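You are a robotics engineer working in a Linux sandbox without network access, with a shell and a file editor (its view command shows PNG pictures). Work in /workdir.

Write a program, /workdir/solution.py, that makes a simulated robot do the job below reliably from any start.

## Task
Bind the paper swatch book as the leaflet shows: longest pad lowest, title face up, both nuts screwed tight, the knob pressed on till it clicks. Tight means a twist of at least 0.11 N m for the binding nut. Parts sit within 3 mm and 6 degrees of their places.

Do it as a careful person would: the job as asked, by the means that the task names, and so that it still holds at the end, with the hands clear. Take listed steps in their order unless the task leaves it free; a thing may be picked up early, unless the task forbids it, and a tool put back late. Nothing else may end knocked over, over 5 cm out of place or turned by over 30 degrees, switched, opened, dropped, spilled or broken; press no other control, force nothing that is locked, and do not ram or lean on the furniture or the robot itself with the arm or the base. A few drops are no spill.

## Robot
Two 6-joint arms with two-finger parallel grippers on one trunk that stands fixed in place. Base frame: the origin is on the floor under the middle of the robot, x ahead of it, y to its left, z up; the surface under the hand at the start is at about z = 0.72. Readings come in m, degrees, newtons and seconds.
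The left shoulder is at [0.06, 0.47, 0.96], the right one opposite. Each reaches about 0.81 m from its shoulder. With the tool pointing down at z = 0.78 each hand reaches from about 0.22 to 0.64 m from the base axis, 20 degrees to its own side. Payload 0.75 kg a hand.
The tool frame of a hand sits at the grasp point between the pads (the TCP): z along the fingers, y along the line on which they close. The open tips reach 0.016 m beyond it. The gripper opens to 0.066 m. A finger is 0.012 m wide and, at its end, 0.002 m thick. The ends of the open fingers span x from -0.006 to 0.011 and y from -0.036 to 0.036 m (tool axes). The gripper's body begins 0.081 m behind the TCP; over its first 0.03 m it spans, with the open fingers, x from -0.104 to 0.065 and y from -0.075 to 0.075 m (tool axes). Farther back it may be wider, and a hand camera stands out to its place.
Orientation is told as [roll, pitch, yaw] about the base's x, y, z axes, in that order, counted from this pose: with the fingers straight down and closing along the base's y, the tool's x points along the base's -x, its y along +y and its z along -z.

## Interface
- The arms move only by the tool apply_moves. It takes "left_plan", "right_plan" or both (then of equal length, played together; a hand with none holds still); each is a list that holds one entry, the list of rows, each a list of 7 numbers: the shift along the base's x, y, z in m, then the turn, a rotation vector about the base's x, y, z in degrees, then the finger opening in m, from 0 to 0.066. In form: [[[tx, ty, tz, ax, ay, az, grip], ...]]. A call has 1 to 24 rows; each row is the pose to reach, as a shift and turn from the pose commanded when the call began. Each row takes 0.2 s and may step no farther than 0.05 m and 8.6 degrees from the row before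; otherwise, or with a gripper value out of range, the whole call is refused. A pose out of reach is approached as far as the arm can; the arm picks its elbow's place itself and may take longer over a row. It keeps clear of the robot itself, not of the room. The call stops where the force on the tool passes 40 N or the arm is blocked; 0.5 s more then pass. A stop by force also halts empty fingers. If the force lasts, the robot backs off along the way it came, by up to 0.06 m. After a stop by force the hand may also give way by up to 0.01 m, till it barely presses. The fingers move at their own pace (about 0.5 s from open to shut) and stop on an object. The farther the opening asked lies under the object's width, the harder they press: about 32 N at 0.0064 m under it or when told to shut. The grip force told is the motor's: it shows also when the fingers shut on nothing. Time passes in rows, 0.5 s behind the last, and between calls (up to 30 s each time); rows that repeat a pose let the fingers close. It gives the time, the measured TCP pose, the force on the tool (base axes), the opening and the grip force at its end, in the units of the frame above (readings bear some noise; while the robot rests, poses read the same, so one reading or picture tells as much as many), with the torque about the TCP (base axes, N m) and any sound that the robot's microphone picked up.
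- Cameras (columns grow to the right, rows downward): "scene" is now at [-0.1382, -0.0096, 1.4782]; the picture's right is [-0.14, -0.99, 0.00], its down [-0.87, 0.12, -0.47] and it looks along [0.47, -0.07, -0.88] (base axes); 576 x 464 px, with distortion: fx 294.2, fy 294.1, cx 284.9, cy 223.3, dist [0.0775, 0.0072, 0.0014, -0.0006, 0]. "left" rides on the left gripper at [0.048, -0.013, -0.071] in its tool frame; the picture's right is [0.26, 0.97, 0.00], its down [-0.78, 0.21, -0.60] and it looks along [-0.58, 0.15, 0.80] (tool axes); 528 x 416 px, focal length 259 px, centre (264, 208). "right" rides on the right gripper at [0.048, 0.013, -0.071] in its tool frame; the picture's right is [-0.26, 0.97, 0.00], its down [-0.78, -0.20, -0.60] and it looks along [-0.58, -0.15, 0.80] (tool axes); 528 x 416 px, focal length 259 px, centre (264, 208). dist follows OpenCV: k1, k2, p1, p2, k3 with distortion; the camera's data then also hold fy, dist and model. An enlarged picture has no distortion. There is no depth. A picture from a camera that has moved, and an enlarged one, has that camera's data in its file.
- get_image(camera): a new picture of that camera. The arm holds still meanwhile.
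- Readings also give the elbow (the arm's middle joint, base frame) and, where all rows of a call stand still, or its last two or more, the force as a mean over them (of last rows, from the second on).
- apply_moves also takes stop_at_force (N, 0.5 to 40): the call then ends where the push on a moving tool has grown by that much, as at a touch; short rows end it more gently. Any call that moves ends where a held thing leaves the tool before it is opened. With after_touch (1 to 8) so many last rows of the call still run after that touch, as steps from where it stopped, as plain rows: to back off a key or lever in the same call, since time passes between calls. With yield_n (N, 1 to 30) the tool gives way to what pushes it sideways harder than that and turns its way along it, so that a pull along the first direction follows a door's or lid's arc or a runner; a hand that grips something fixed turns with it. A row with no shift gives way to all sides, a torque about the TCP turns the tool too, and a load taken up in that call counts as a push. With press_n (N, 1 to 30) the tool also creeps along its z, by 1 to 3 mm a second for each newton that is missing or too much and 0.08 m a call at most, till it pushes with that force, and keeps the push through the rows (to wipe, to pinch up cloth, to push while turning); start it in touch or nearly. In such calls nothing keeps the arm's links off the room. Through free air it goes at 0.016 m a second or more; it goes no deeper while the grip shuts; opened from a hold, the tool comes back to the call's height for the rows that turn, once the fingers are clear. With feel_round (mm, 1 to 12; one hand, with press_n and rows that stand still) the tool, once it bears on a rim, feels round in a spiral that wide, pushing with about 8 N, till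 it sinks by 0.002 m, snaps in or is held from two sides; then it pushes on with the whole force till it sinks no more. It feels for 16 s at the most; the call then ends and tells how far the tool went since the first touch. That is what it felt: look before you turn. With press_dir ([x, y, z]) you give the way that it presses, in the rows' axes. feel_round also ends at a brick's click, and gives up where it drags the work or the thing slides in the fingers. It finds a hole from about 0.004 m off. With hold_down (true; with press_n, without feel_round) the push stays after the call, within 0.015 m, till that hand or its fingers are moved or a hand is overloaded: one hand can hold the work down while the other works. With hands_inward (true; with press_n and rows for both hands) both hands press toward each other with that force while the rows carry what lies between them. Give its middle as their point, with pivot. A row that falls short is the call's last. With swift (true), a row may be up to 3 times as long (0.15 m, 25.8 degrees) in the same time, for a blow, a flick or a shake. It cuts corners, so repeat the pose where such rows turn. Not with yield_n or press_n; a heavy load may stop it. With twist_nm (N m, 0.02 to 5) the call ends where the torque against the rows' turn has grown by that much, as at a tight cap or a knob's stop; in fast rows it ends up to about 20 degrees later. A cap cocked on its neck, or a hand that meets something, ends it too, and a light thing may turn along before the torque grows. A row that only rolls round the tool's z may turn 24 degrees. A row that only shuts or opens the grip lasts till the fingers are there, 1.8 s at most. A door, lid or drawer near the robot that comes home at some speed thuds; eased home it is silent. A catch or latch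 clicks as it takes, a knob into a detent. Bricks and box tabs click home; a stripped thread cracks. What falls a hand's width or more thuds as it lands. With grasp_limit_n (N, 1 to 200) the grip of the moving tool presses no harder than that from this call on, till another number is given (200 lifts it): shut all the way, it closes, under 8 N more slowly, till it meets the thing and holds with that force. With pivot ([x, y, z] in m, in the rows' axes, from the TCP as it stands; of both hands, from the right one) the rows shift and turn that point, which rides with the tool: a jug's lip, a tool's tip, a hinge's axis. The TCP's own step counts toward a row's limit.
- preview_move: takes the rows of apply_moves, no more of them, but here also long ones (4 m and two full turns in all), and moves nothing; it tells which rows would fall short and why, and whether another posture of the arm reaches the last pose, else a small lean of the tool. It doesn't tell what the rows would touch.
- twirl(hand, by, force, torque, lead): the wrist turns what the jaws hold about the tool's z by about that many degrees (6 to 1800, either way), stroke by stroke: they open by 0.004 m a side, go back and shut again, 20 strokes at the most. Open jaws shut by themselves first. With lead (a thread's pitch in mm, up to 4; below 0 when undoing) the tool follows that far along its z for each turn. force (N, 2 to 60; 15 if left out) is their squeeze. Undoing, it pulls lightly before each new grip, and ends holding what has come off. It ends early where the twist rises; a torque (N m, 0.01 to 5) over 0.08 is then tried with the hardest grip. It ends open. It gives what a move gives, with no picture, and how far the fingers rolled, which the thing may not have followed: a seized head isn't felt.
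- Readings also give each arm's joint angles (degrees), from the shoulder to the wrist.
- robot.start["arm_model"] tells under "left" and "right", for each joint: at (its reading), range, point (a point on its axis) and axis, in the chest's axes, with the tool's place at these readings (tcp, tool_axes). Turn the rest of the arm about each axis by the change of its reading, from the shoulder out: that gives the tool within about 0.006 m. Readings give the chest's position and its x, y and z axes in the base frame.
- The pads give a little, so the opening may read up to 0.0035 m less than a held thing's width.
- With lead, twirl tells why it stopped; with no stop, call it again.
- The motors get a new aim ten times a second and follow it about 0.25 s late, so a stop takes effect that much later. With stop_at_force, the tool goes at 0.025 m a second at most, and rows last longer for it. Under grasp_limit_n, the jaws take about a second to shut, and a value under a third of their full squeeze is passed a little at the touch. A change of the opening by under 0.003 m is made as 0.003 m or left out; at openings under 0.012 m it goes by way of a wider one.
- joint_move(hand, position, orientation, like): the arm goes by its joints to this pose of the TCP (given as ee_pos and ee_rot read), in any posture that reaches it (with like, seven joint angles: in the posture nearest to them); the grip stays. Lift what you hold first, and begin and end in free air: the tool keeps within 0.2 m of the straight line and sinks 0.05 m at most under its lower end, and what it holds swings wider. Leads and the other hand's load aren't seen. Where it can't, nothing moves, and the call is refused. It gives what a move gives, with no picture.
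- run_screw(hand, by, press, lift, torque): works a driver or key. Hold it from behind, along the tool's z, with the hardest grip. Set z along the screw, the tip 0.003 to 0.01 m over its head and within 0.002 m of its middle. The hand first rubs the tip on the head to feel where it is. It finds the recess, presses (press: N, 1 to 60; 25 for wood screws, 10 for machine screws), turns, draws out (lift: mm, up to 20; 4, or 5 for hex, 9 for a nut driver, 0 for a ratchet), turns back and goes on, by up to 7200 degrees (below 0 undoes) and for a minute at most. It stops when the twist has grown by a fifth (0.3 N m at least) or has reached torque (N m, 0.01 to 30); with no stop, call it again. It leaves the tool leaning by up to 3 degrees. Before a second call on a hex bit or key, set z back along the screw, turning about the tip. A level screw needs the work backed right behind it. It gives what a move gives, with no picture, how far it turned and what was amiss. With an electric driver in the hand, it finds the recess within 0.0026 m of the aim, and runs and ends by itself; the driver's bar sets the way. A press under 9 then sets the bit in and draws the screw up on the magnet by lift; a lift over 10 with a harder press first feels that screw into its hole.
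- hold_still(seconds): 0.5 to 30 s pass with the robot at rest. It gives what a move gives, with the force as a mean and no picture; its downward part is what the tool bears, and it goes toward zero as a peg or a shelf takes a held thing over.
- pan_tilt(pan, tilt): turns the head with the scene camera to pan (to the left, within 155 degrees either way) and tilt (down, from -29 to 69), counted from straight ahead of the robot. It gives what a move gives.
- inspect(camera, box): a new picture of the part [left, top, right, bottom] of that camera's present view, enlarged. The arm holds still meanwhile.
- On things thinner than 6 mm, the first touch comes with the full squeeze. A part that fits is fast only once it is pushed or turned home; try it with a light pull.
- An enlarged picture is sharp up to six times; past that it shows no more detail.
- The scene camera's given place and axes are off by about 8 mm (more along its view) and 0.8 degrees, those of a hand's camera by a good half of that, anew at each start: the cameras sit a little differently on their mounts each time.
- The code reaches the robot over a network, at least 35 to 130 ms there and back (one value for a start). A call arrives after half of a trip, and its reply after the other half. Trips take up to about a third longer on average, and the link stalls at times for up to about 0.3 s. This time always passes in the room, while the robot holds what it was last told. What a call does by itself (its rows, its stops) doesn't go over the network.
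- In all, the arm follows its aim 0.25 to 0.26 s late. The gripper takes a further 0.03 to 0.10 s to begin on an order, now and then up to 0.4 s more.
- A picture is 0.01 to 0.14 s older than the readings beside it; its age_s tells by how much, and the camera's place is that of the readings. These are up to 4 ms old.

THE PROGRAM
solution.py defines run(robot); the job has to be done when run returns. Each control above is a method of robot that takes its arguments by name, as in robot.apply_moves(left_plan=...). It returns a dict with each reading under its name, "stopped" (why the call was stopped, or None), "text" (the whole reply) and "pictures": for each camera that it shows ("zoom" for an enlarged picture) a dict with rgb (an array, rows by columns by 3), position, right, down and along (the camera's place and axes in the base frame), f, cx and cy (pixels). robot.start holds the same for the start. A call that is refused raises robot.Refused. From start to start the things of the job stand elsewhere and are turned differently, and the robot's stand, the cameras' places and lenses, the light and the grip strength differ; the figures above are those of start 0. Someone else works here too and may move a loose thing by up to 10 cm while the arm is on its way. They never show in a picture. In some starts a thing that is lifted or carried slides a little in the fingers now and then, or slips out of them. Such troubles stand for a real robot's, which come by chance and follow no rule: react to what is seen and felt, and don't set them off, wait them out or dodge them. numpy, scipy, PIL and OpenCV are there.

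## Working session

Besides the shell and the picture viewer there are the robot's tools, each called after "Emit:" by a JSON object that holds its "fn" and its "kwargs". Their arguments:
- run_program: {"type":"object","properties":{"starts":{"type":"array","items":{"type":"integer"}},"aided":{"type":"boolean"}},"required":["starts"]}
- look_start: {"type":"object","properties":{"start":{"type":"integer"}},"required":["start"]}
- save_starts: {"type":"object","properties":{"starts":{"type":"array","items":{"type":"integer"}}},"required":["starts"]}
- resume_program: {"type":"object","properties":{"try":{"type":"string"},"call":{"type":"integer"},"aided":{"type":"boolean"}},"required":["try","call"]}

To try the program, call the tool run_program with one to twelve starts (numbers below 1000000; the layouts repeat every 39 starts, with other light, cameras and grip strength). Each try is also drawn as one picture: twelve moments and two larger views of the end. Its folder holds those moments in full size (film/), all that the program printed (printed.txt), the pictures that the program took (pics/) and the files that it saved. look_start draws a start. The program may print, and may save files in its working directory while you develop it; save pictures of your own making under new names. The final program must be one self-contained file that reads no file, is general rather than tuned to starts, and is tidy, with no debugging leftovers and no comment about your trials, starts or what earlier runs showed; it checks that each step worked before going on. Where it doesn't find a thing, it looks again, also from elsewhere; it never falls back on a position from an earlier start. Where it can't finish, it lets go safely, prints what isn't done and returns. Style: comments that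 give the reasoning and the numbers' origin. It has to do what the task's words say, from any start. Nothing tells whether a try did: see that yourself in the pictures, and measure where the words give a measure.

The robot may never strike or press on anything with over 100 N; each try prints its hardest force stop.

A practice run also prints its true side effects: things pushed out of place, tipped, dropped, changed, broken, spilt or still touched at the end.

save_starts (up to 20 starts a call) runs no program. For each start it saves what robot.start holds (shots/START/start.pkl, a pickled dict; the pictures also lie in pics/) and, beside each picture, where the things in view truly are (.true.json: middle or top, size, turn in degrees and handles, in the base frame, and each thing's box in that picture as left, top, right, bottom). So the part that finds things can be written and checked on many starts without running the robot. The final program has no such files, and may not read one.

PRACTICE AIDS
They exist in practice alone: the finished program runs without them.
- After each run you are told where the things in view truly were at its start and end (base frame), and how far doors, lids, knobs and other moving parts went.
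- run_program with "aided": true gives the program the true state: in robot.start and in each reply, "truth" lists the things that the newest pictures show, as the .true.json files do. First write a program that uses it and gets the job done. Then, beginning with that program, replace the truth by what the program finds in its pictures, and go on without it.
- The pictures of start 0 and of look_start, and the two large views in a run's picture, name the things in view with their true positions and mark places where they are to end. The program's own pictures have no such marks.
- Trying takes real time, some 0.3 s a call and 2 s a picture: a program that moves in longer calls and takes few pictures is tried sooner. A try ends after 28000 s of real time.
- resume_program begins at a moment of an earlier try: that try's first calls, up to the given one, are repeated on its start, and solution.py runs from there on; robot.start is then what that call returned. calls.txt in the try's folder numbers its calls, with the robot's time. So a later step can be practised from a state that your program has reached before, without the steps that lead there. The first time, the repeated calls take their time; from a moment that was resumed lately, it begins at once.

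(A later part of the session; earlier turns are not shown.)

View /workdir/m1.png

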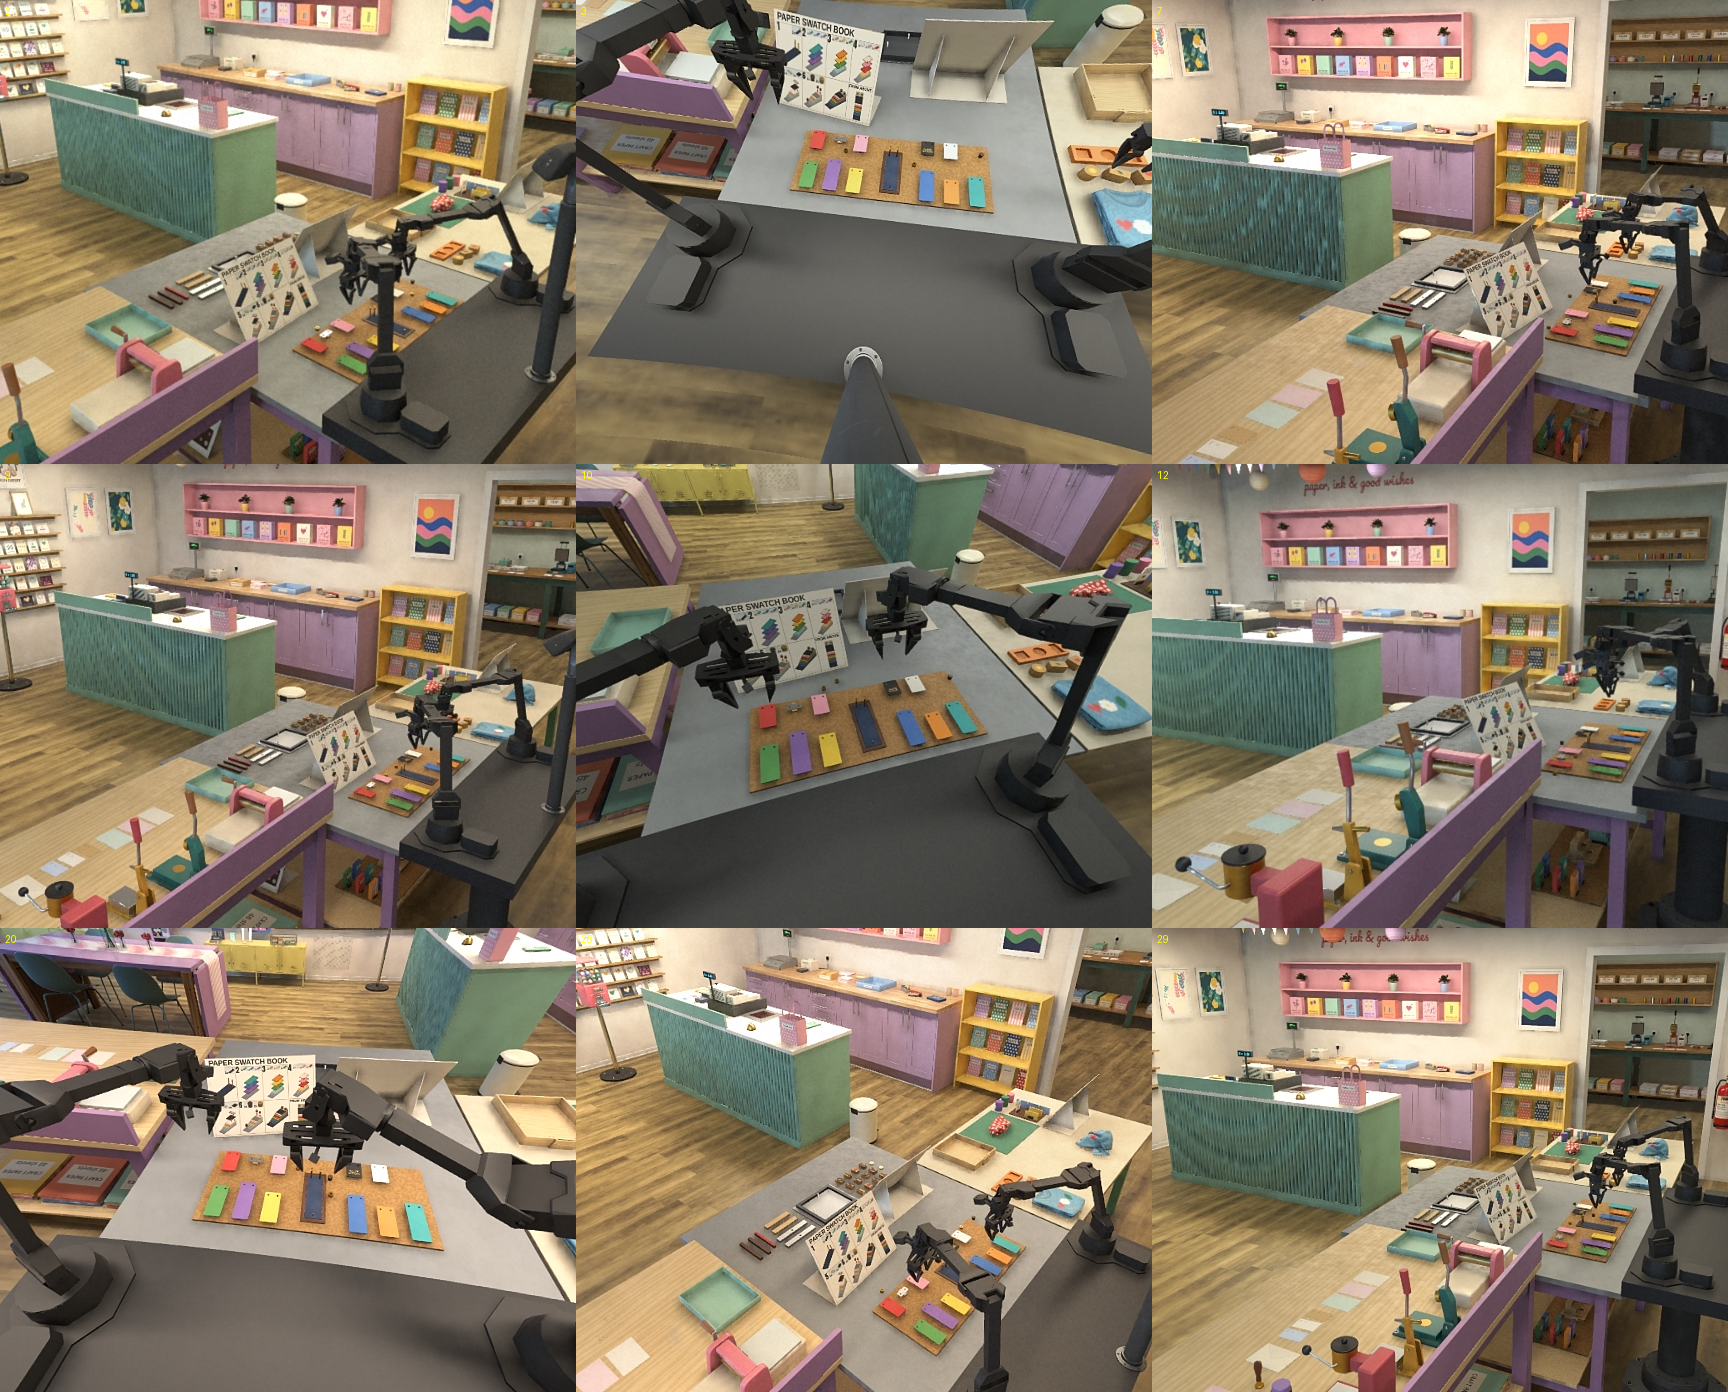

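```bash
cd /workdir; grep -A14 "== 3 " tt.txt | head -12; cat shots/16/pics/*.true.json | python3 -c "
import sys,re
s=sys.stdin.read(); i=s.find('swatch book leaflet'); print(s[i-10:i+300])"
cat > solution.py <<'E'
import numpy as np
from scipy.spatial.transform import Rotation as Rot
R0=np.diag([-1.,1,-1])
def run(robot):
    s=robot.start
    print(s['text'])
    r=robot.inspect(camera='left',box=[60,200,360,416]); print(r['text']); print(r.keys()); print({k:v for k,v in r['pictures']['zoom'].items() if k!='rgb'}, r['pictures']['zoom']['rgb'].shape)
    r=robot.joint_move(hand='left',position=[0.50,0.16,0.93],orientation=[0,-35,0]); print(r['text'])
    r=robot.get_image(camera='left'); print(r['text'])
    r=robot.joint_move(hand='right',position=[0.47,-0.125,0.84],orientation=[0,0,0]); print(r['text'])
    r=robot.get_image(camera='right')
    r=robot.inspect(camera='right',box=[200,100,376,240])
    r=robot.apply_moves(right_plan=[[[0,0,0.02,0,0,0,0.03],[0,0,0.02,0,0,0,0.03]]]); print(r['text']); print(r['pictures'].keys())
    print(robot.preview_move(right_plan=[[[0,0,0.02,0,0,0,0.03],[0.5,0,0.02,0,0,0,0.03]]])['text'])
    print([a for a in dir(robot) if not a.startswith('_')])
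E
```

```text
== 3 [7.6, 64.2] [0.386, 0.3356, 1.0504] [0.3779, -0.64, 0.9291]
    front cover [0.566, -0.159, 0.74] [0.052, 0.068, 0.003] -90.0 0 [0.739, 0.742]
    spine strip [0.57, 0.197, 0.74] [0.052, 0.024, 0.003] -90.0 0 [0.739, 0.742]
    binding nut [0.482, -0.11, 0.735] [0.016, 0.016, 0.013] 52.0 0 [0.729, 0.742]
    binding nut [0.516, 0.165, 0.735] [0.016, 0.016, 0.013] 178.0 0 [0.729, 0.742]
    pull knob [0.557, -0.363, 0.737] [0.018, 0.018, 0.017] 165.0 0 [0.729, 0.746]
    folded blue t-shirt [0.34, -0.797, 0.751] [0.189, 0.229, 0.021] -89.0 0 [0.738, 0.763]
    round stamp [0.51, -0.72, 0.736] [0.048, 0.048, 0.032] -90.0 0 [0.72, 0.752]
     L142:[0.391, 0.197]-90 L134:[0.387, -0.159]-90 L126:[0.383, -0.335]-90 L118:[0.379, 0.285]-90 L110:[0.375, 0.109]-90 L102:[0.371, -0.247]-90 L94:[0.553, 0.285]-90 L86:[0.557, 0.109]-90 L78:[0.561, -0.247]-90
== 4 [-11.6, 57.2] [0.3541, 0.2223, 1.0606] [0.3275, -0.1316, 1.0569]
    front cover [0.516, -0.209, 0.74] [0.052, 0.068, 0.003] -90.0 0 [0.739, 0.742]
    spine strip [0.52, 0.147, 0.74] [0.052, 0.024, 0.003] -90.0 0 [0.739, 0.742]
{"name": "swatch book leaflet", "centre": [0.755, 0.188, 0.853], "size": [0.42, 0.193, 0.265], "yaw": -88.0, "tilt": 0, "foot_top_z": [0.72, 0.985], "box": [0, 199, 273, 416]}]}{"time_s": 0.0, "things": [{"name": "swatch pad", "centre": [0.341, 0.147, 0.741], "size": [0.052, 0.142, 0.004], "yaw": -90.0, "tilt
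```

Emit:
{"fn": "run_program", "kwargs": {"starts": [0], "aided": true}}

```text
start 0: the program ran to its end; ended at 4 s after 8 calls; force stops 0; side effects: none; picture: runs/004_start0/film.png
truly, at the start (base frame, m): swatch pad middle [0.341, 0.097, 0.741], turned -90.0 degrees; swatch pad middle [0.337, -0.259, 0.741], turned -90.0 degrees; swatch pad middle [0.333, -0.435, 0.741], turned -90.0 degrees; swatch pad middle [0.329, 0.185, 0.741], turned -90.0 degrees; swatch pad middle [0.325, 0.009, 0.741], turned -90.0 degrees; swatch pad middle [0.321, -0.347, 0.741], turned -90.0 degrees; swatch pad middle [0.503, 0.185, 0.741], turned -90.0 degrees; swatch pad middle [0.507, 0.009, 0.741], turned -90.0 degrees; swatch pad middle [0.511, -0.347, 0.741], turned -90.0 degrees; front cover middle [0.516, -0.259, 0.74], turned -90.0 degrees; spine strip middle [0.52, 0.097, 0.74], turned -90.0 degrees; binding nut middle [0.431, -0.296, 0.735], turned -164.0 degrees; binding nut middle [0.579, -0.422, 0.726], turned 31.0 degrees; pull knob middle [0.478, -0.491, 0.737], turned -32.0 degrees; posted back cover middle [0.39, -0.125, 0.758], turned -90.0 degrees; swatch kit board middle [0.41, -0.125, 0.729], turned -90.0 degrees
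truly, at the end (base frame, m): swatch pad middle [0.341, 0.097, 0.741], turned -90.0 degrees; swatch pad middle [0.337, -0.259, 0.741], turned -90.0 degrees; swatch pad middle [0.333, -0.435, 0.741], turned -90.0 degrees; swatch pad middle [0.329, 0.185, 0.741], turned -90.0 degrees; swatch pad middle [0.325, 0.009, 0.741], turned -90.0 degrees; swatch pad middle [0.321, -0.347, 0.741], turned -90.0 degrees; swatch pad middle [0.503, 0.185, 0.741], turned -90.0 degrees; swatch pad middle [0.507, 0.009, 0.741], turned -90.0 degrees; swatch pad middle [0.511, -0.347, 0.741], turned -90.0 degrees; front cover middle [0.516, -0.259, 0.74], turned -90.0 degrees; spine strip middle [0.52, 0.097, 0.74], turned -90.0 degrees; binding nut middle [0.431, -0.296, 0.735], turned -164.0 degrees; binding nut middle [0.579, -0.422, 0.726], turned 31.0 degrees; pull knob middle [0.478, -0.491, 0.737], turned -32.0 degrees; swatch kit board middle [0.41, -0.125, 0.729], turned -90.0 degrees; posted back cover middle [0.39, -0.125, 0.758], turned -90.0 degrees
,  0.1656, -0.8073]), 'f': 456.0, 'cx': 359.0, 'cy': 49.9, 'age_s': 0.047} (416, 528, 3)
time_s: 1.9
left_ee_pos: [0.4964, 0.1597, 0.9116]
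left_ee_rot: [1.7, -33.1, -1.0]
left_ft_force: [7.9, -7.3, -1.1]
left_ft_torque: [0.1, 0.1, 0.02]
left_grip_width: 0.0659
left_finger_force: 0.1
left_joint angles: [43.9, 25.3, 0.0, 89.7, -33.3, 45.7, 63.0]
left_elbow: [0.1911, 0.344, 1.206]
right_ee_pos: [0.4409, -0.2716, 1.0046]
right_ee_rot: [-0.5, 1.2, 0.1]
right_ft_force: [1.8, 1.1, 0.3]
right_ft_torque: [-0.04, 0.01, -0.04]
right_grip_width: 0.0659
right_finger_force: 0.0
right_joint angles: [27.5, 15.1, 0.0, 80.6, 0.1, 85.6, 27.3]
right_elbow: [0.18, -0.407, 1.234]
chest position: [-0.0, -0.0001, 0.96]
chest axes: [[1.0, 0.0, 0.0], [0.0, 1.0, 0.0], [0.0, 0.0, 1.0]]
head pan, tilt: [-8.0, 61.8]
taken
time_s: 3.3
left_ee_pos: [0.4966, 0.16, 0.9119]
left_ee_rot: [1.7, -33.3, -1.0]
left_ft_force: [6.2, -6.7, -1.9]
left_ft_torque: [0.1, 0.1, 0.01]
left_grip_width: 0.0659
left_finger_force: 0.1
left_joint angles: [43.9, 25.2, 0.0, 89.9, -33.5, 45.6, 63.0]
left_elbow: [0.1911, 0.344, 1.206]
right_ee_pos: [0.4653, -0.1302, 0.8309]
right_ee_rot: [-0.9, 1.2, 0.4]
right_ft_force: [-7.5, -6.6, 1.6]
right_ft_torque: [-0.06, 0.07, 0.09]
right_grip_width: 0.0659
right_finger_force: 0.0
right_joint angles: [39.9, 44.3, 0.0, 65.7, 0.2, 71.6, 39.4]
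right_elbow: [0.2528, -0.308, 1.1329]
chest position: [-0.0, -0.0001, 0.96]
chest axes: [[1.0, 0.0, 0.0], [0.0, 1.0, 0.0], [0.0, 0.0, 1.0]]
head pan, tilt: [-8.0, 61.8]
time_s: 4.4
left_ee_pos: [0.4965, 0.1601, 0.912]
left_ee_rot: [1.7, -33.3, -1.0]
left_ft_force: [6.4, -5.4, -1.9]
left_ft_torque: [0.05, 0.11, -0.01]
left_grip_width: 0.0659
left_finger_force: 0.0
left_joint angles: [43.9, 25.2, 0.0, 89.9, -33.5, 45.6, 63.0]
left_elbow: [0.1911, 0.344, 1.206]
right_ee_pos: [0.4636, -0.1319, 0.8358]
right_ee_rot: [-1.8, 2.3, -0.1]
right_ft_force: [0.1, -1.2, -4.3]
right_ft_torque: [0.09, -0.01, -0.01]
right_grip_width: 0.03
right_finger_force: 0.0
right_joint angles: [39.9, 44.5, 0.0, 64.3, 0.2, 74.1, 39.9]
right_elbow: [0.254, -0.3081, 1.1319]
right joints allow a turn about the tool's z of: [130.0, -210.0]
chest position: [-0.0, -0.0001, 0.96]
chest axes: [[1.0, 0.0, 0.0], [0.0, 1.0, 0.0], [0.0, 0.0, 1.0]]
head pan, tilt: [-8.0, 61.8]
dict_keys([])
right hand would fall short: row 2 (row 2: joint 2 at its end (1 is at the shoulder); short by 0.428 m and 0.0 degrees; no clear posture reaches the last pose from here)
['Refused', 'start']
```

```bash
cd /workdir; ls -R runs/004_start0; cat runs/004_start0/calls.txt; head -60 runs/004_start0/printed.txt | cut -c1-600 | tail -42
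```

```text
runs/004_start0:
calls.txt
film
film.png
pics
printed.txt
solution.py

runs/004_start0/film:
00_0s.png
01_0s.png
02_0s.png
03_0s.png
04_0s.png
05_0s.png
06_4s.png
07_4s.png
08_4s.png
09_4s.png
10_4s.png
11_4s.png

runs/004_start0/pics:
000_left.json
000_left.png
000_right.json
000_right.png
000_scene.json
000_scene.png
001_zoom.json
001_zoom.png
003_left.json
003_left.png
005_right.json
005_right.png
006_zoom.json
006_zoom.png
1 0.1 s inspect
2 1.9 s joint_move
3 1.9 s get_image
4 3.3 s joint_move
5 3.3 s get_image
6 3.4 s inspect
7 4.4 s apply_moves
8 4.4 s preview_move
chest axes: [[1.0, 0.0, 0.0], [0.0, 1.0, 0.0], [0.0, 0.0, 1.0]]
head pan, tilt: [-8.0, 61.8]
1.76 times; it has an f, cx and cy of its own
dict_keys(['stopped', 'text', '1.76 times; it has an f, cx and cy of its own', 'truth', 'pictures'])
{'position': array([0.2986, 0.0605, 1.1064]), 'right': array([-0.2518,  0.9675,  0.0218]), 'down': array([0.7847, 0.1909, 0.5897]), 'along': array([ 0.5664,  0.1656, -0.8073]), 'f': 456.0, 'cx': 359.0, 'cy': 49.9, 'age_s': 0.047} (416, 528, 3)
time_s: 1.9
left_ee_pos: [0.4964, 0.1597, 0.9116]
left_ee_rot: [1.7, -33.1, -1.0]
left_ft_force: [7.9, -7.3, -1.1]
left_ft_torque: [0.1, 0.1, 0.02]
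left_grip_width: 0.0659
left_finger_force: 0.1
left_joint angles: [43.9, 25.3, 0.0, 89.7, -33.3, 45.7, 63.0]
left_elbow: [0.1911, 0.344, 1.206]
right_ee_pos: [0.4409, -0.2716, 1.0046]
right_ee_rot: [-0.5, 1.2, 0.1]
right_ft_force: [1.8, 1.1, 0.3]
right_ft_torque: [-0.04, 0.01, -0.04]
right_grip_width: 0.0659
right_finger_force: 0.0
right_joint angles: [27.5, 15.1, 0.0, 80.6, 0.1, 85.6, 27.3]
right_elbow: [0.18, -0.407, 1.234]
chest position: [-0.0, -0.0001, 0.96]
chest axes: [[1.0, 0.0, 0.0], [0.0, 1.0, 0.0], [0.0, 0.0, 1.0]]
head pan, tilt: [-8.0, 61.8]
taken
time_s: 3.3
left_ee_pos: [0.4966, 0.16, 0.9119]
left_ee_rot: [1.7, -33.3, -1.0]
left_ft_force: [6.2, -6.7, -1.9]
left_ft_torque: [0.1, 0.1, 0.01]
left_grip_width: 0.0659
left_finger_force: 0.1
left_joint angles: [43.9, 25.2, 0.0, 89.9, -33.5, 45.6, 63.0]
left_elbow: [0.1911, 0.344, 1.206]
right_ee_pos: [0.4653, -0.1302, 0.8309]
right_ee_rot: [-0.9, 1.2, 0.4]
right_ft_force: [-7.5, -6.6, 1.6]
right_ft_torque: [-0.06, 0.07, 0.09]
right_grip_width: 0.0659
right_finger_force: 0.0
right_joint angles: [39.9, 44.3, 0.0, 65.7, 0.2, 71.6, 39.4]
```

View /workdir/runs/004_start0/film.png

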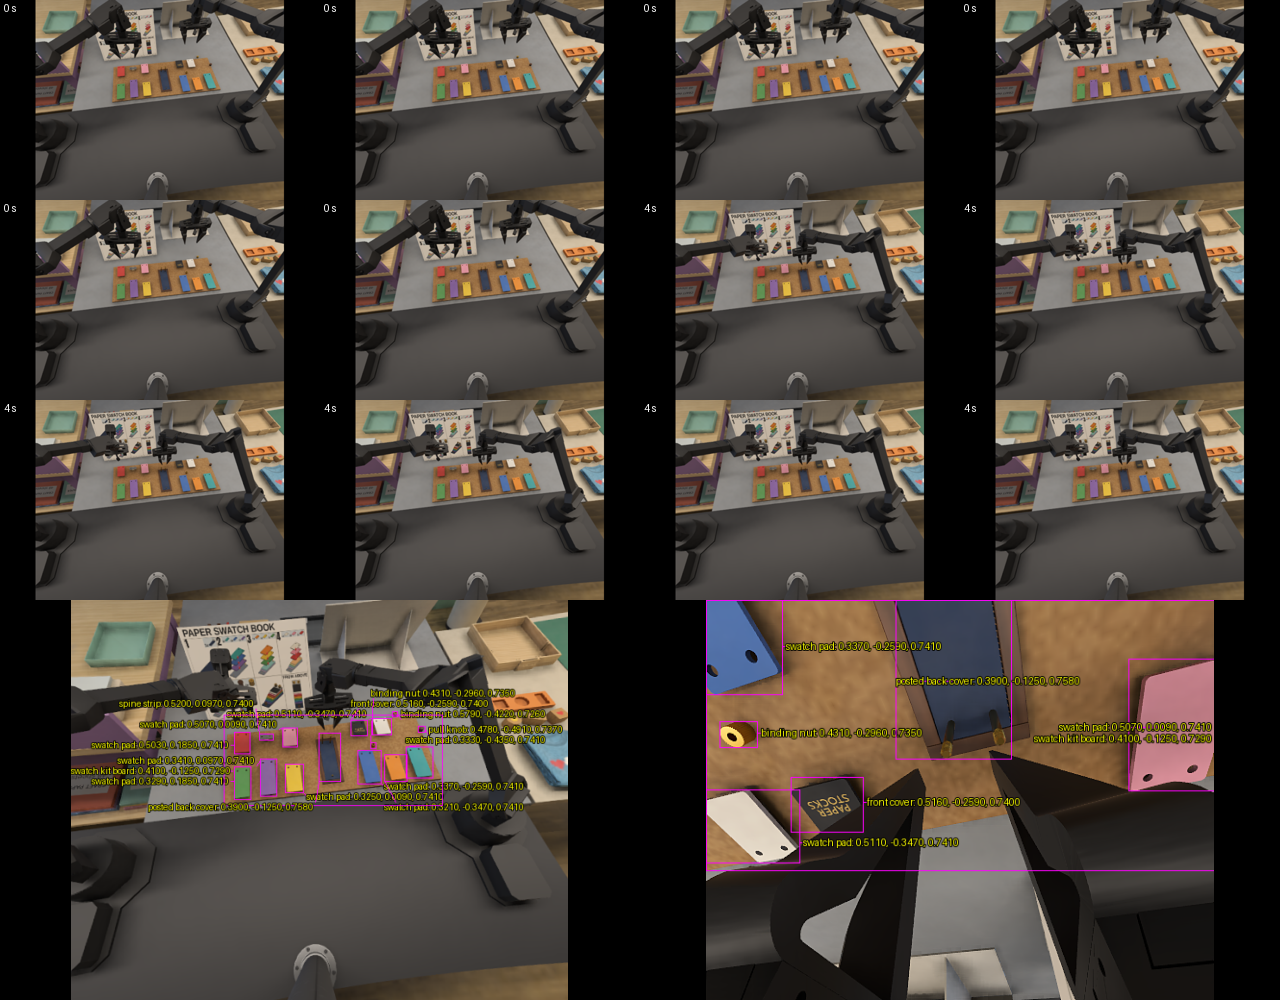

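```bash
cd /workdir; python3 -c "
from PIL import Image
a=Image.open('runs/004_start0/pics/001_zoom.png').rotate(180).resize((1056,832),Image.LANCZOS)
b=Image.open('runs/004_start0/pics/003_left.png').rotate(180).resize((1056,832),Image.LANCZOS)
W=Image.new('RGB',(2112,832));W.paste(a,(0,0));W.paste(b,(1056,0));W.save('v1.png')
a=Image.open('runs/004_start0/pics/005_right.png').resize((1056,832),Image.LANCZOS)
b=Image.open('runs/004_start0/pics/006_zoom.png').resize((1056,832),Image.LANCZOS)
W=Image.new('RGB',(2112,832));W.paste(a,(0,0));W.paste(b,(1056,0));W.save('v2.png')
"
```

```text
(no output)
```

View /workdir/v1.png

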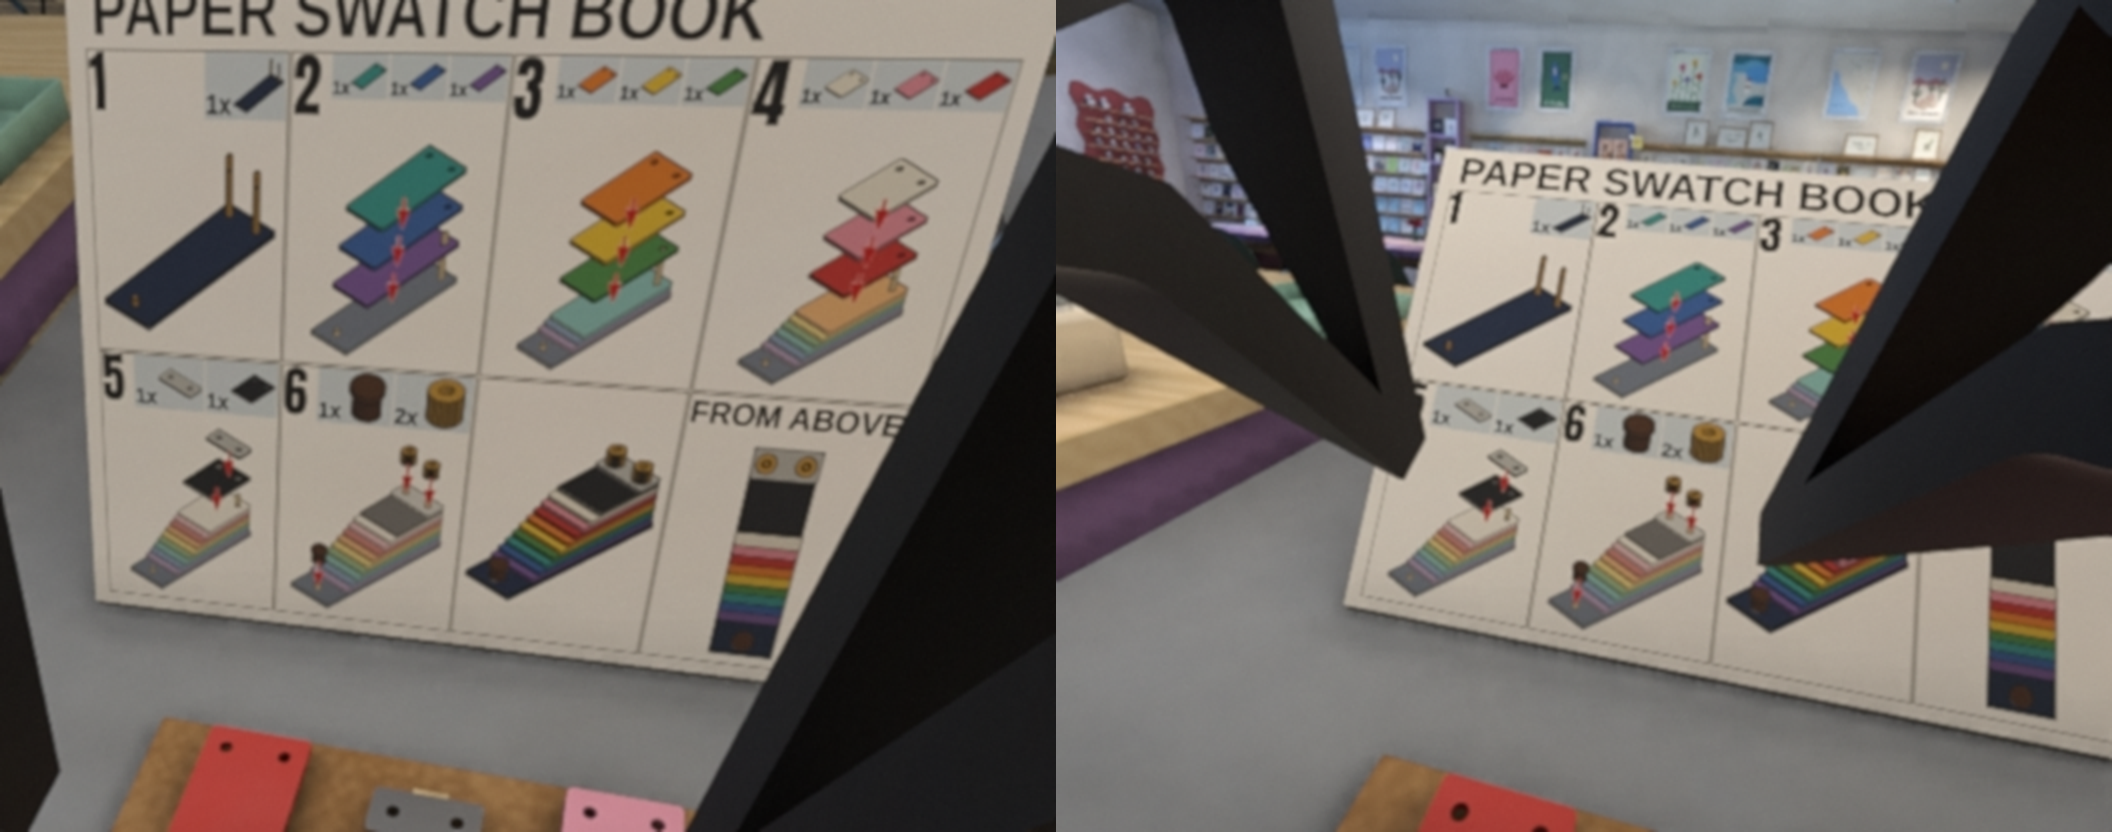

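View /workdir/v2.png

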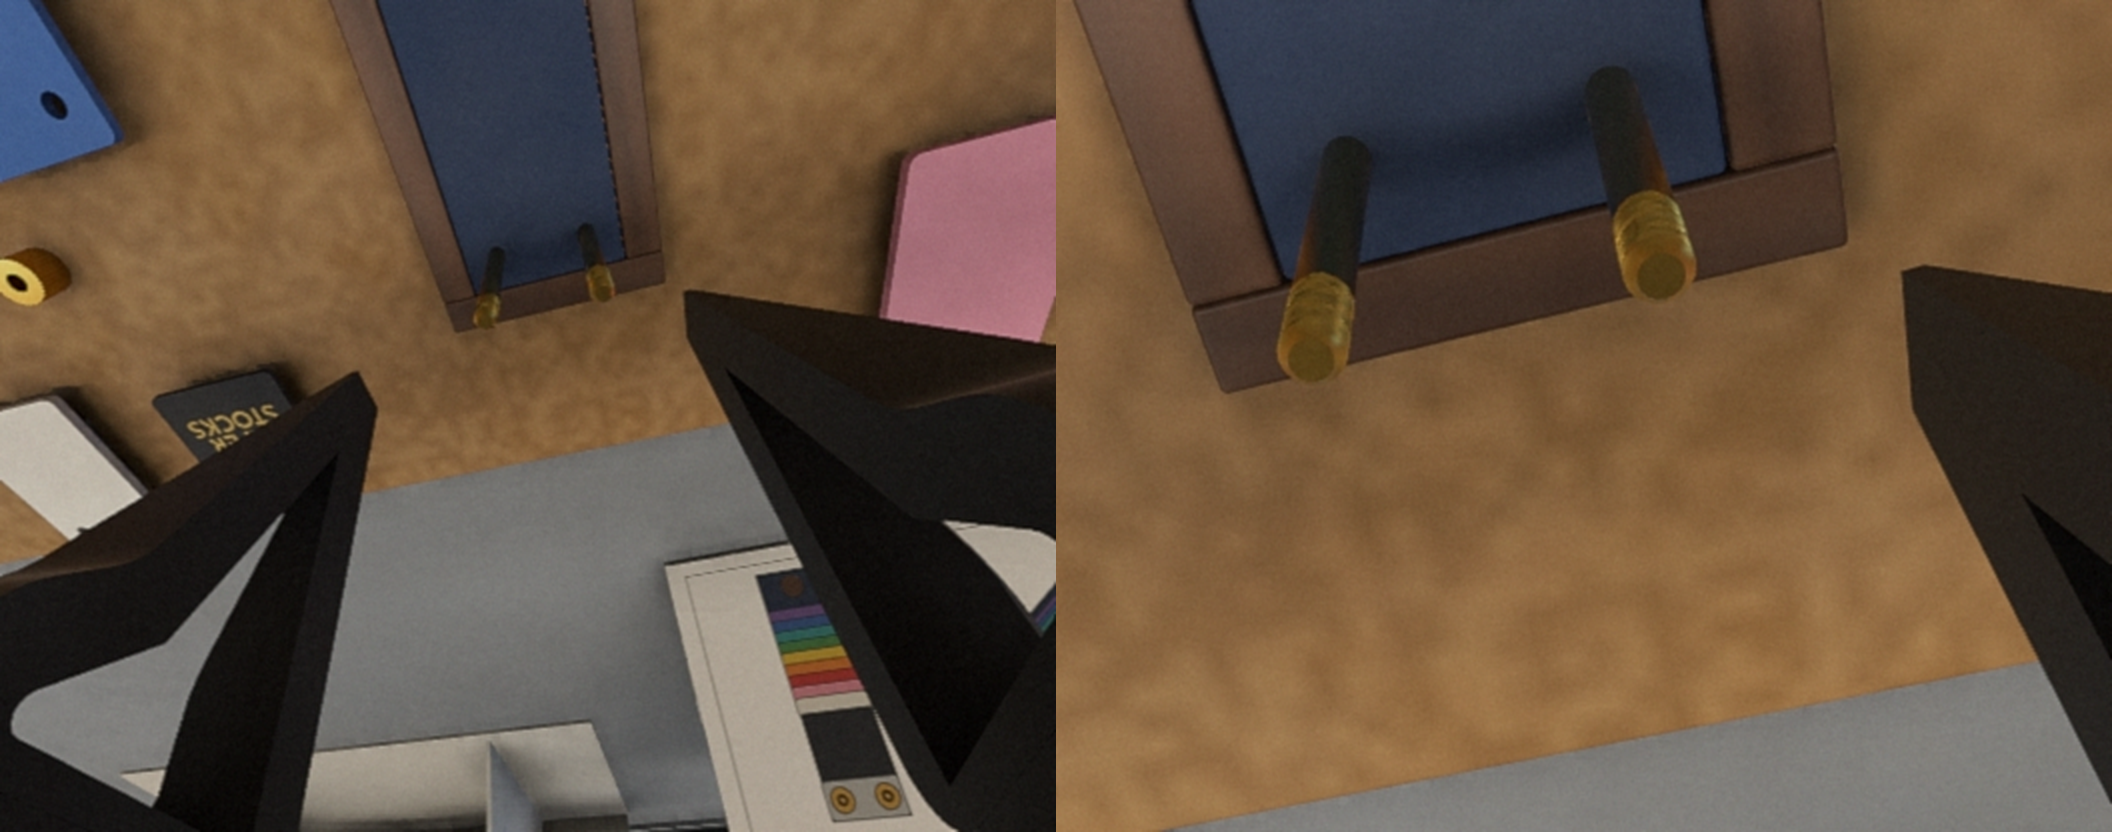

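```bash
mkdir -p /workdir/dev; cd /workdir/dev; cat > xlib.py <<'E'
import numpy as np, pickle, cv2
from scipy.spatial.transform import Rotation as Rot
R0=np.diag([-1.,1,-1])
def rpy2R(r): return Rot.from_euler('xyz',r,degrees=True).as_matrix()@R0
def R2rpy(R): return Rot.from_matrix(R@R0).as_euler('xyz',degrees=True)
class X:
    def __init__(s,robot):
        s.r=robot; s.log=[]; s.last=robot.start; s.cmd={}; s.grip={'left':0.066,'right':0.066}; s.n=0
        s.log.append(dict(fn='start',reply={k:v for k,v in robot.start.items() if k!='pictures'}))
        for h in s.grip: s.cmd[h]=(np.array(robot.start[h+'_ee_pos']),rpy2R(robot.start[h+'_ee_rot']))
    def call(s,fn,tag=None,**k):
        r=getattr(s.r,fn)(**k); s.n+=1
        if 'left_ee_pos' in r: s.last=r
        s.log.append(dict(fn=fn,n=s.n,tag=tag,k=k,reply=r,cmd=dict(s.cmd)))
        return r
    def jm(s,h,p,rpy,like=None,tag=None):
        s.cmd[h]=(np.array(p,float),rpy2R(rpy))
        k=dict(like=like) if like is not None else {}
        return s.call('joint_move',tag,hand=h,position=list(map(float,p)),orientation=list(map(float,rpy)),**k)
    def go(s,h,p=None,R=None,grip=None,step=0.03,astep=8,hold=0,tag=None,**k):
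        p0,Rc=s.cmd[h]
        p=p0 if p is None else np.array(p,float); R=Rc if R is None else (rpy2R(R) if np.ndim(R)==1 else R)
        if grip is not None: s.grip[h]=grip
        rv=Rot.from_matrix(R@Rc.T).as_rotvec(degrees=True)
        n=int(max(1,np.ceil(np.linalg.norm(p-p0)/step),np.ceil(np.linalg.norm(rv)/astep)))
        rows=[[*((p-p0)*(i+1)/n),*(rv*(i+1)/n),s.grip[h]] for i in range(n)]
        rows+=[rows[-1]]*hold
        s.cmd[h]=(p,R)
        return s.call('apply_moves',tag,**{h+'_plan':[np.array(rows).tolist()]},**k)
    def pic(s,h,tag=None): return s.call('get_image',tag,camera=h)['pictures'][h]
    def zoom(s,h,c,z,tag=None):
        w,hh=528/z/2,416/z/2
        x=min(max(c[0],w),528-w); y=min(max(c[1],hh),416-hh)
        return s.call('inspect',tag,camera=h,box=[int(x-w),int(y-hh),int(x+w),int(y+hh)])['pictures']['zoom']
    def save(s): pickle.dump(s.log,open('log.pkl','wb'))
def proj(p,X):
    d=np.asarray(X)-p['position']; z=d@p['along']
    return np.stack([p['cx']+p['f']*(d@p['right'])/z,p['cy']+p['f']*(d@p['down'])/z],-1)
E
cat > e1.py <<'E'
def run(robot):
    x=X(robot)
    try:
        h='right'
        x.jm('left',[0.35,0.25,1.0],[0,0,0])
        x.jm(h,[0.44,-0.125,0.90],[0,0,0]); x.pic(h,'top0')
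        x.go(h,R=[0,0,90]);x.pic(h,'top90'); r=x.go(h,R=[0,0,179]); print(r['text']); x.pic(h,'top180')
        x.go(h,[0.44,-0.125,0.83],[0,0,180]); p=x.pic(h,'180low'); x.zoom(h,proj(p,[0.465,-0.125,0.77]),2.5,'posts')
        x.go(h,[0.31,-0.125,0.80],[0,0,180]); p=x.pic(h,'pin'); x.zoom(h,proj(p,[0.32,-0.125,0.74]),3,'pin')
        x.go(h,[0.385,-0.259,0.80],[0,0,180]); p=x.pic(h,'blue'); x.zoom(h,proj(p,[0.395,-0.259,0.743]),2.5,'blue')
        x.go(h,[0.385,-0.259,0.85],[0,0,90]);x.go(h,[0.385,-0.259,0.85],[0,0,0])
        x.go(h,[0.44,-0.296,0.79],[0,0,0]); p=x.pic(h,'nut'); x.zoom(h,proj(p,[0.431,-0.296,0.736]),4,'nut')
        x.go(h,[0.48,-0.491,0.79],[0,0,0]); p=x.pic(h,'knob'); x.zoom(h,proj(p,[0.478,-0.491,0.736]),4,'knob')
        x.go(h,[0.42,-0.491,0.79],[0,-20,0]); p=x.pic(h,'knob2'); x.zoom(h,proj(p,[0.478,-0.491,0.736]),6,'knob2')
        x.go(h,[0.42,-0.40,0.83],[0,0,0]);
        x.go(h,[0.44,-0.25,0.82],[0,0,90]);x.go(h,[0.44,-0.25,0.80],[30,0,90]) ;p=x.pic(h,'side'); x.zoom(h,proj(p,[0.465,-0.125,0.76]),3,'side')
        x.go(h,[0.44,-0.25,0.85],[0,0,90]);
        x.go(h,[0.35,-0.22,0.79],[0,-35,90]) ;p=x.pic(h,'side2'); x.zoom(h,proj(p,[0.465,-0.125,0.76]),3,'side2');x.zoom(h,proj(p,[0.32,-0.125,0.74]),6,'side2');x.zoom(h,proj(p,[0.33,0.009,0.74]),3,'side2')
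        x.go(h,[0.35,-0.3,0.95],[0,0,0])
        h='left'
        x.go(h,[0.52,0.097,0.80],[0,0,0]); p=x.pic(h,'strip'); x.zoom(h,proj(p,[0.52,0.097,0.74]),2.5,'strip')
        x.go(h,[0.44,0.097,0.80],[0,-25,0]); p=x.pic(h,'strip2'); x.zoom(h,proj(p,[0.52,0.097,0.74]),4,'strip2')
    finally: x.save()
E
cat xlib.py e1.py > ../solution.py
cat > sheet.py <<'E'
import sys,glob,os
from PIL import Image,ImageDraw
def sheet(files,out,cols=3,scale=1.0):
    w,h=int(528*scale),int(416*scale)
    W=Image.new('RGB',(w*min(cols,len(files)),h*((len(files)+cols-1)//cols)))
    for i,f in enumerate(files):
        im=Image.open(f).convert('RGB').resize((w,h),Image.LANCZOS); ImageDraw.Draw(im).text((4,4),os.path.basename(f),fill='cyan')
        W.paste(im,(w*(i%cols),h*(i//cols)))
    W.save(out)
if __name__=='__main__':
    d=sys.argv[1]; lo,hi=int(sys.argv[2]),int(sys.argv[3]); cols=int(sys.argv[4]) if len(sys.argv)>4 else 3; sc=float(sys.argv[5]) if len(sys.argv)>5 else 1
    fs=sorted([f for f in glob.glob(d+'/pics/*.png') if lo<=int(os.path.basename(f).split('_')[0])<=hi],key=lambda f:int(os.path.basename(f).split('_')[0]))
    print(len(fs)); sheet(fs,'/workdir/v.png',cols,sc)
E
```

```text
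(no output)
```

Emit:
{"fn": "run_program", "kwargs": {"starts": [0], "aided": true}}

```text
start 0: the program ran to its end; ended at 41 s after 45 calls; force stops 0; side effects: none; picture: runs/005_start0/film.png
truly, at the start (base frame, m): swatch pad middle [0.341, 0.097, 0.741], turned -90.0 degrees; swatch pad middle [0.337, -0.259, 0.741], turned -90.0 degrees; swatch pad middle [0.333, -0.435, 0.741], turned -90.0 degrees; swatch pad middle [0.329, 0.185, 0.741], turned -90.0 degrees; swatch pad middle [0.325, 0.009, 0.741], turned -90.0 degrees; swatch pad middle [0.321, -0.347, 0.741], turned -90.0 degrees; swatch pad middle [0.503, 0.185, 0.741], turned -90.0 degrees; swatch pad middle [0.507, 0.009, 0.741], turned -90.0 degrees; swatch pad middle [0.511, -0.347, 0.741], turned -90.0 degrees; front cover middle [0.516, -0.259, 0.74], turned -90.0 degrees; spine strip middle [0.52, 0.097, 0.74], turned -90.0 degrees; binding nut middle [0.431, -0.296, 0.735], turned -164.0 degrees; binding nut middle [0.579, -0.422, 0.726], turned 31.0 degrees; pull knob middle [0.478, -0.491, 0.737], turned -32.0 degrees; posted back cover middle [0.39, -0.125, 0.758], turned -90.0 degrees; swatch kit board middle [0.41, -0.125, 0.729], turned -90.0 degrees
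truly, at the end (base frame, m): swatch pad middle [0.341, 0.097, 0.741], turned -90.0 degrees; swatch pad middle [0.337, -0.259, 0.741], turned -90.0 degrees; swatch pad middle [0.333, -0.435, 0.741], turned -90.0 degrees; swatch pad middle [0.329, 0.185, 0.741], turned -90.0 degrees; swatch pad middle [0.325, 0.009, 0.741], turned -90.0 degrees; swatch pad middle [0.321, -0.347, 0.741], turned -90.0 degrees; swatch pad middle [0.503, 0.185, 0.741], turned -90.0 degrees; swatch pad middle [0.507, 0.009, 0.741], turned -90.0 degrees; swatch pad middle [0.511, -0.347, 0.741], turned -90.0 degrees; front cover middle [0.516, -0.259, 0.74], turned -90.0 degrees; spine strip middle [0.52, 0.097, 0.74], turned -90.0 degrees; binding nut middle [0.431, -0.296, 0.735], turned -164.0 degrees; binding nut middle [0.579, -0.422, 0.726], turned 31.0 degrees; pull knob middle [0.478, -0.491, 0.737], turned -32.0 degrees; swatch kit board middle [0.41, -0.125, 0.729], turned -90.0 degrees; posted back cover middle [0.39, -0.125, 0.758], turned -90.0 degrees
time_s: 8.9
left_ee_pos: [0.3482, 0.2488, 0.9906]
left_ee_rot: [0.9, 1.2, -0.2]
left_ft_force: [3.4, -3.9, -0.2]
left_ft_torque: [-0.02, 0.0, 0.11]
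left_grip_width: 0.0659
left_finger_force: 0.1
left_joint angles: [37.5, 3.1, 0.0, 99.6, 0.1, 78.8, 37.2]
left_elbow: [0.1202, 0.4239, 1.2559]
right_ee_pos: [0.4382, -0.1277, 0.89]
right_ee_rot: [0.9, -0.8, 178.5]
right_ft_force: [-1.5, -0.9, 0.0]
right_ft_torque: [0.08, -0.07, -0.13]
right_grip_width: 0.0659
right_finger_force: 0.1
right_joint angles: [42.2, 36.0, 0.0, 69.0, -0.1, 76.2, -136.3]
right_elbow: [0.2261, -0.319, 1.168]
right joints allow a turn about the tool's z of: [310.0, -30.0]
chest position: [-0.0, -0.0001, 0.96]
chest axes: [[1.0, 0.0, 0.0], [0.0, 1.0, 0.0], [0.0, 0.0, 1.0]]
head pan, tilt: [-8.0, 61.8]
```

```bash
cd /workdir; ls runs/005_start0 runs/005_start0/pics | grep -v json | tr '\n' ' '; python3 dev/sheet.py runs/005_start0 1 24 4
```

```text
runs/005_start0: calls.txt film film.png log.pkl pics printed.txt solution.py  runs/005_start0/pics: 000_left.png 000_right.png 000_scene.png 003_right.png 006_right.png 008_right.png 010_right.png 011_zoom.png 014_right.png 015_zoom.png 017_right.png 018_zoom.png 023_right.png 024_zoom.png 027_right.png 028_zoom.png 030_right.png 031_zoom.png 036_right.png 037_zoom.png 040_right.png 041_zoom.png 042_zoom.png 043_zoom.png 047_left.png 048_zoom.png 050_left.png 051_zoom.png 11
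```

View /workdir/v.png

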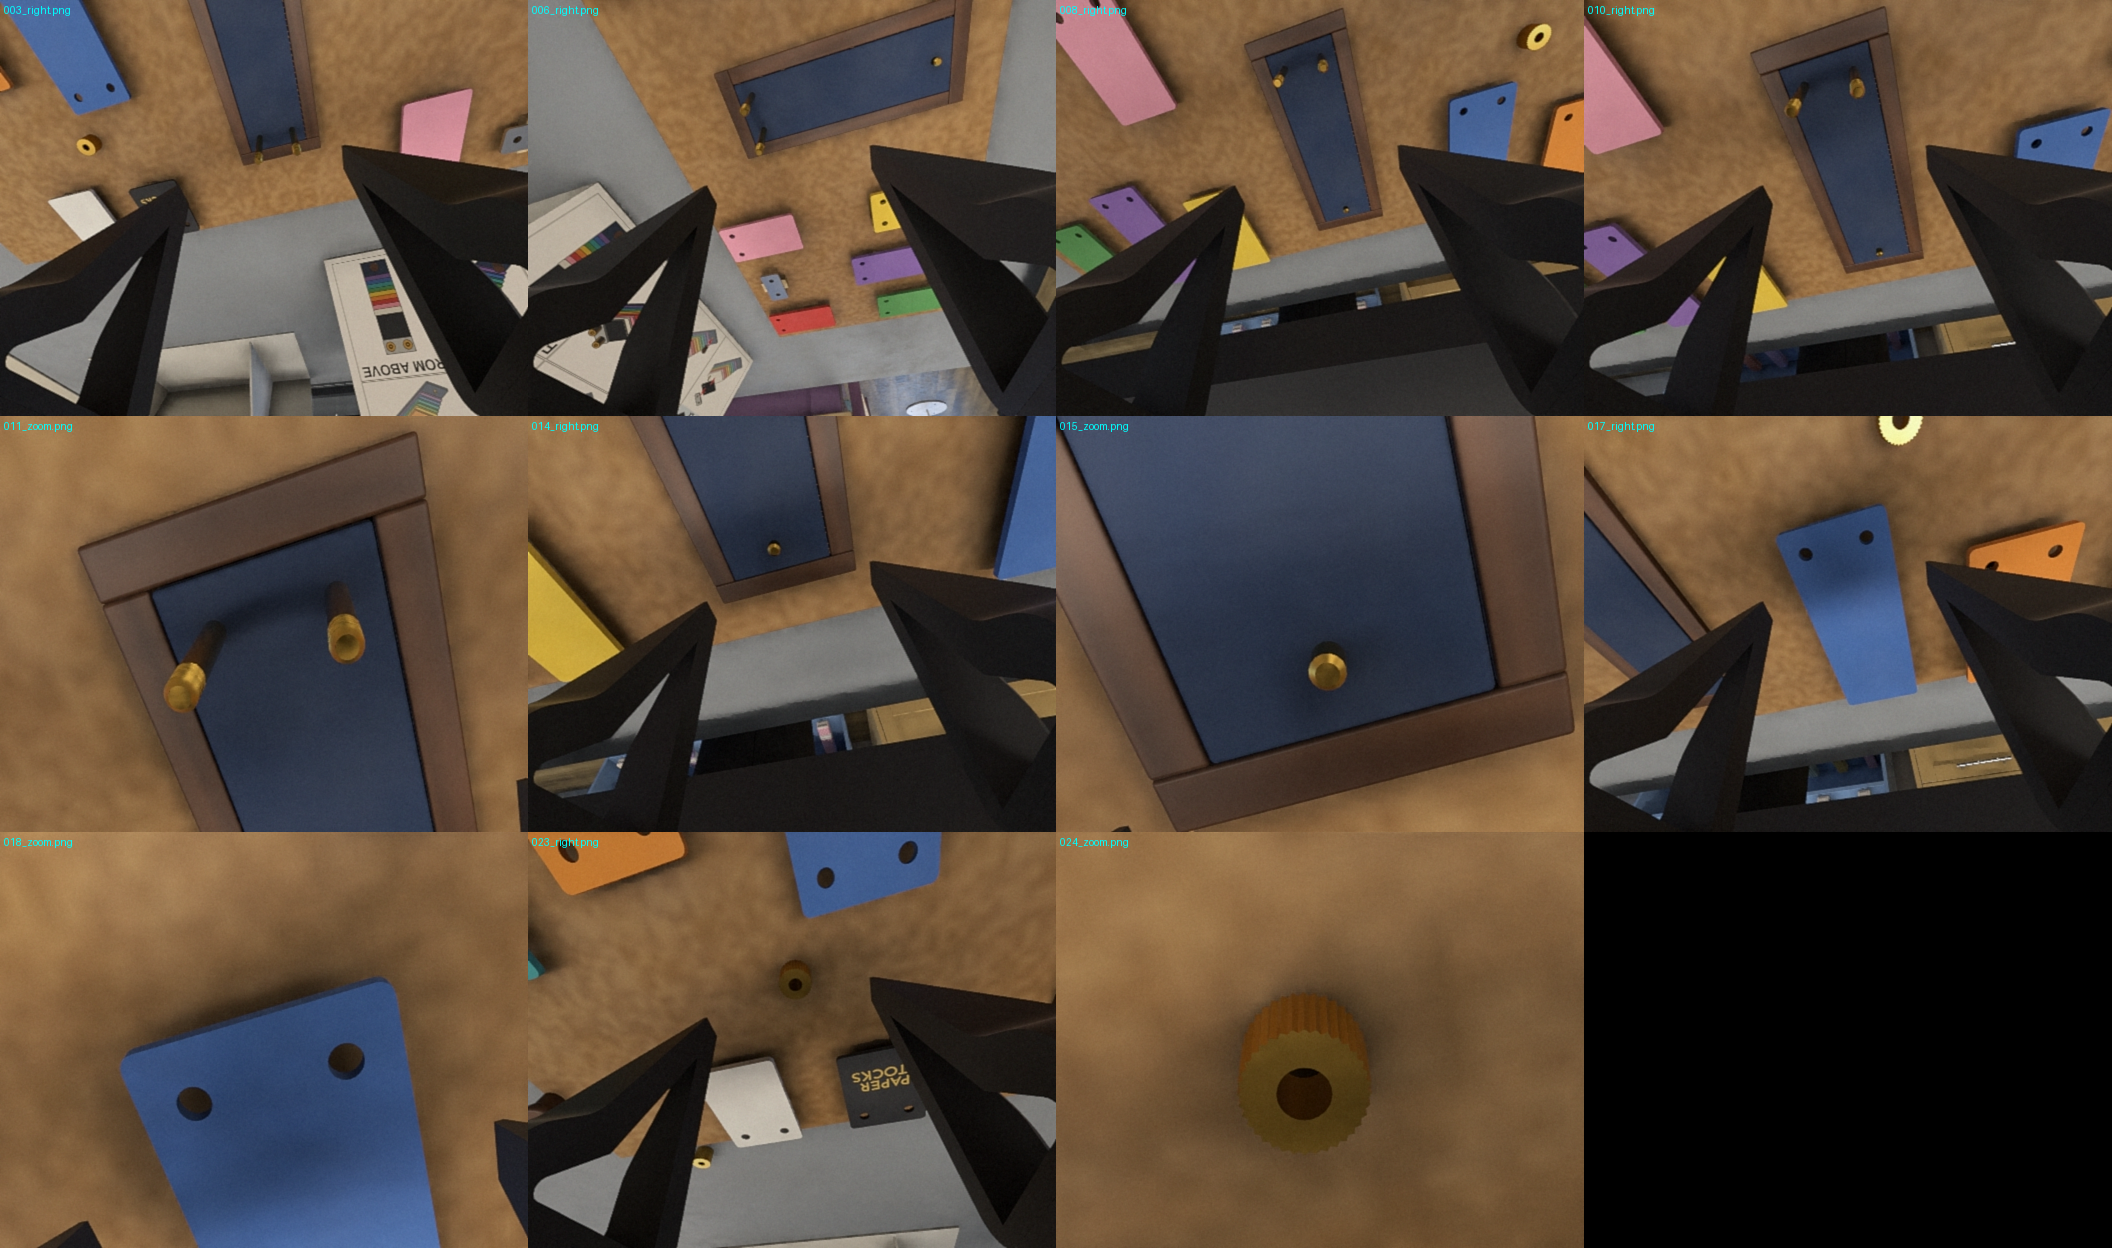

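```bash
cd /workdir; python3 dev/sheet.py runs/005_start0 25 60 4
```

```text
14
```

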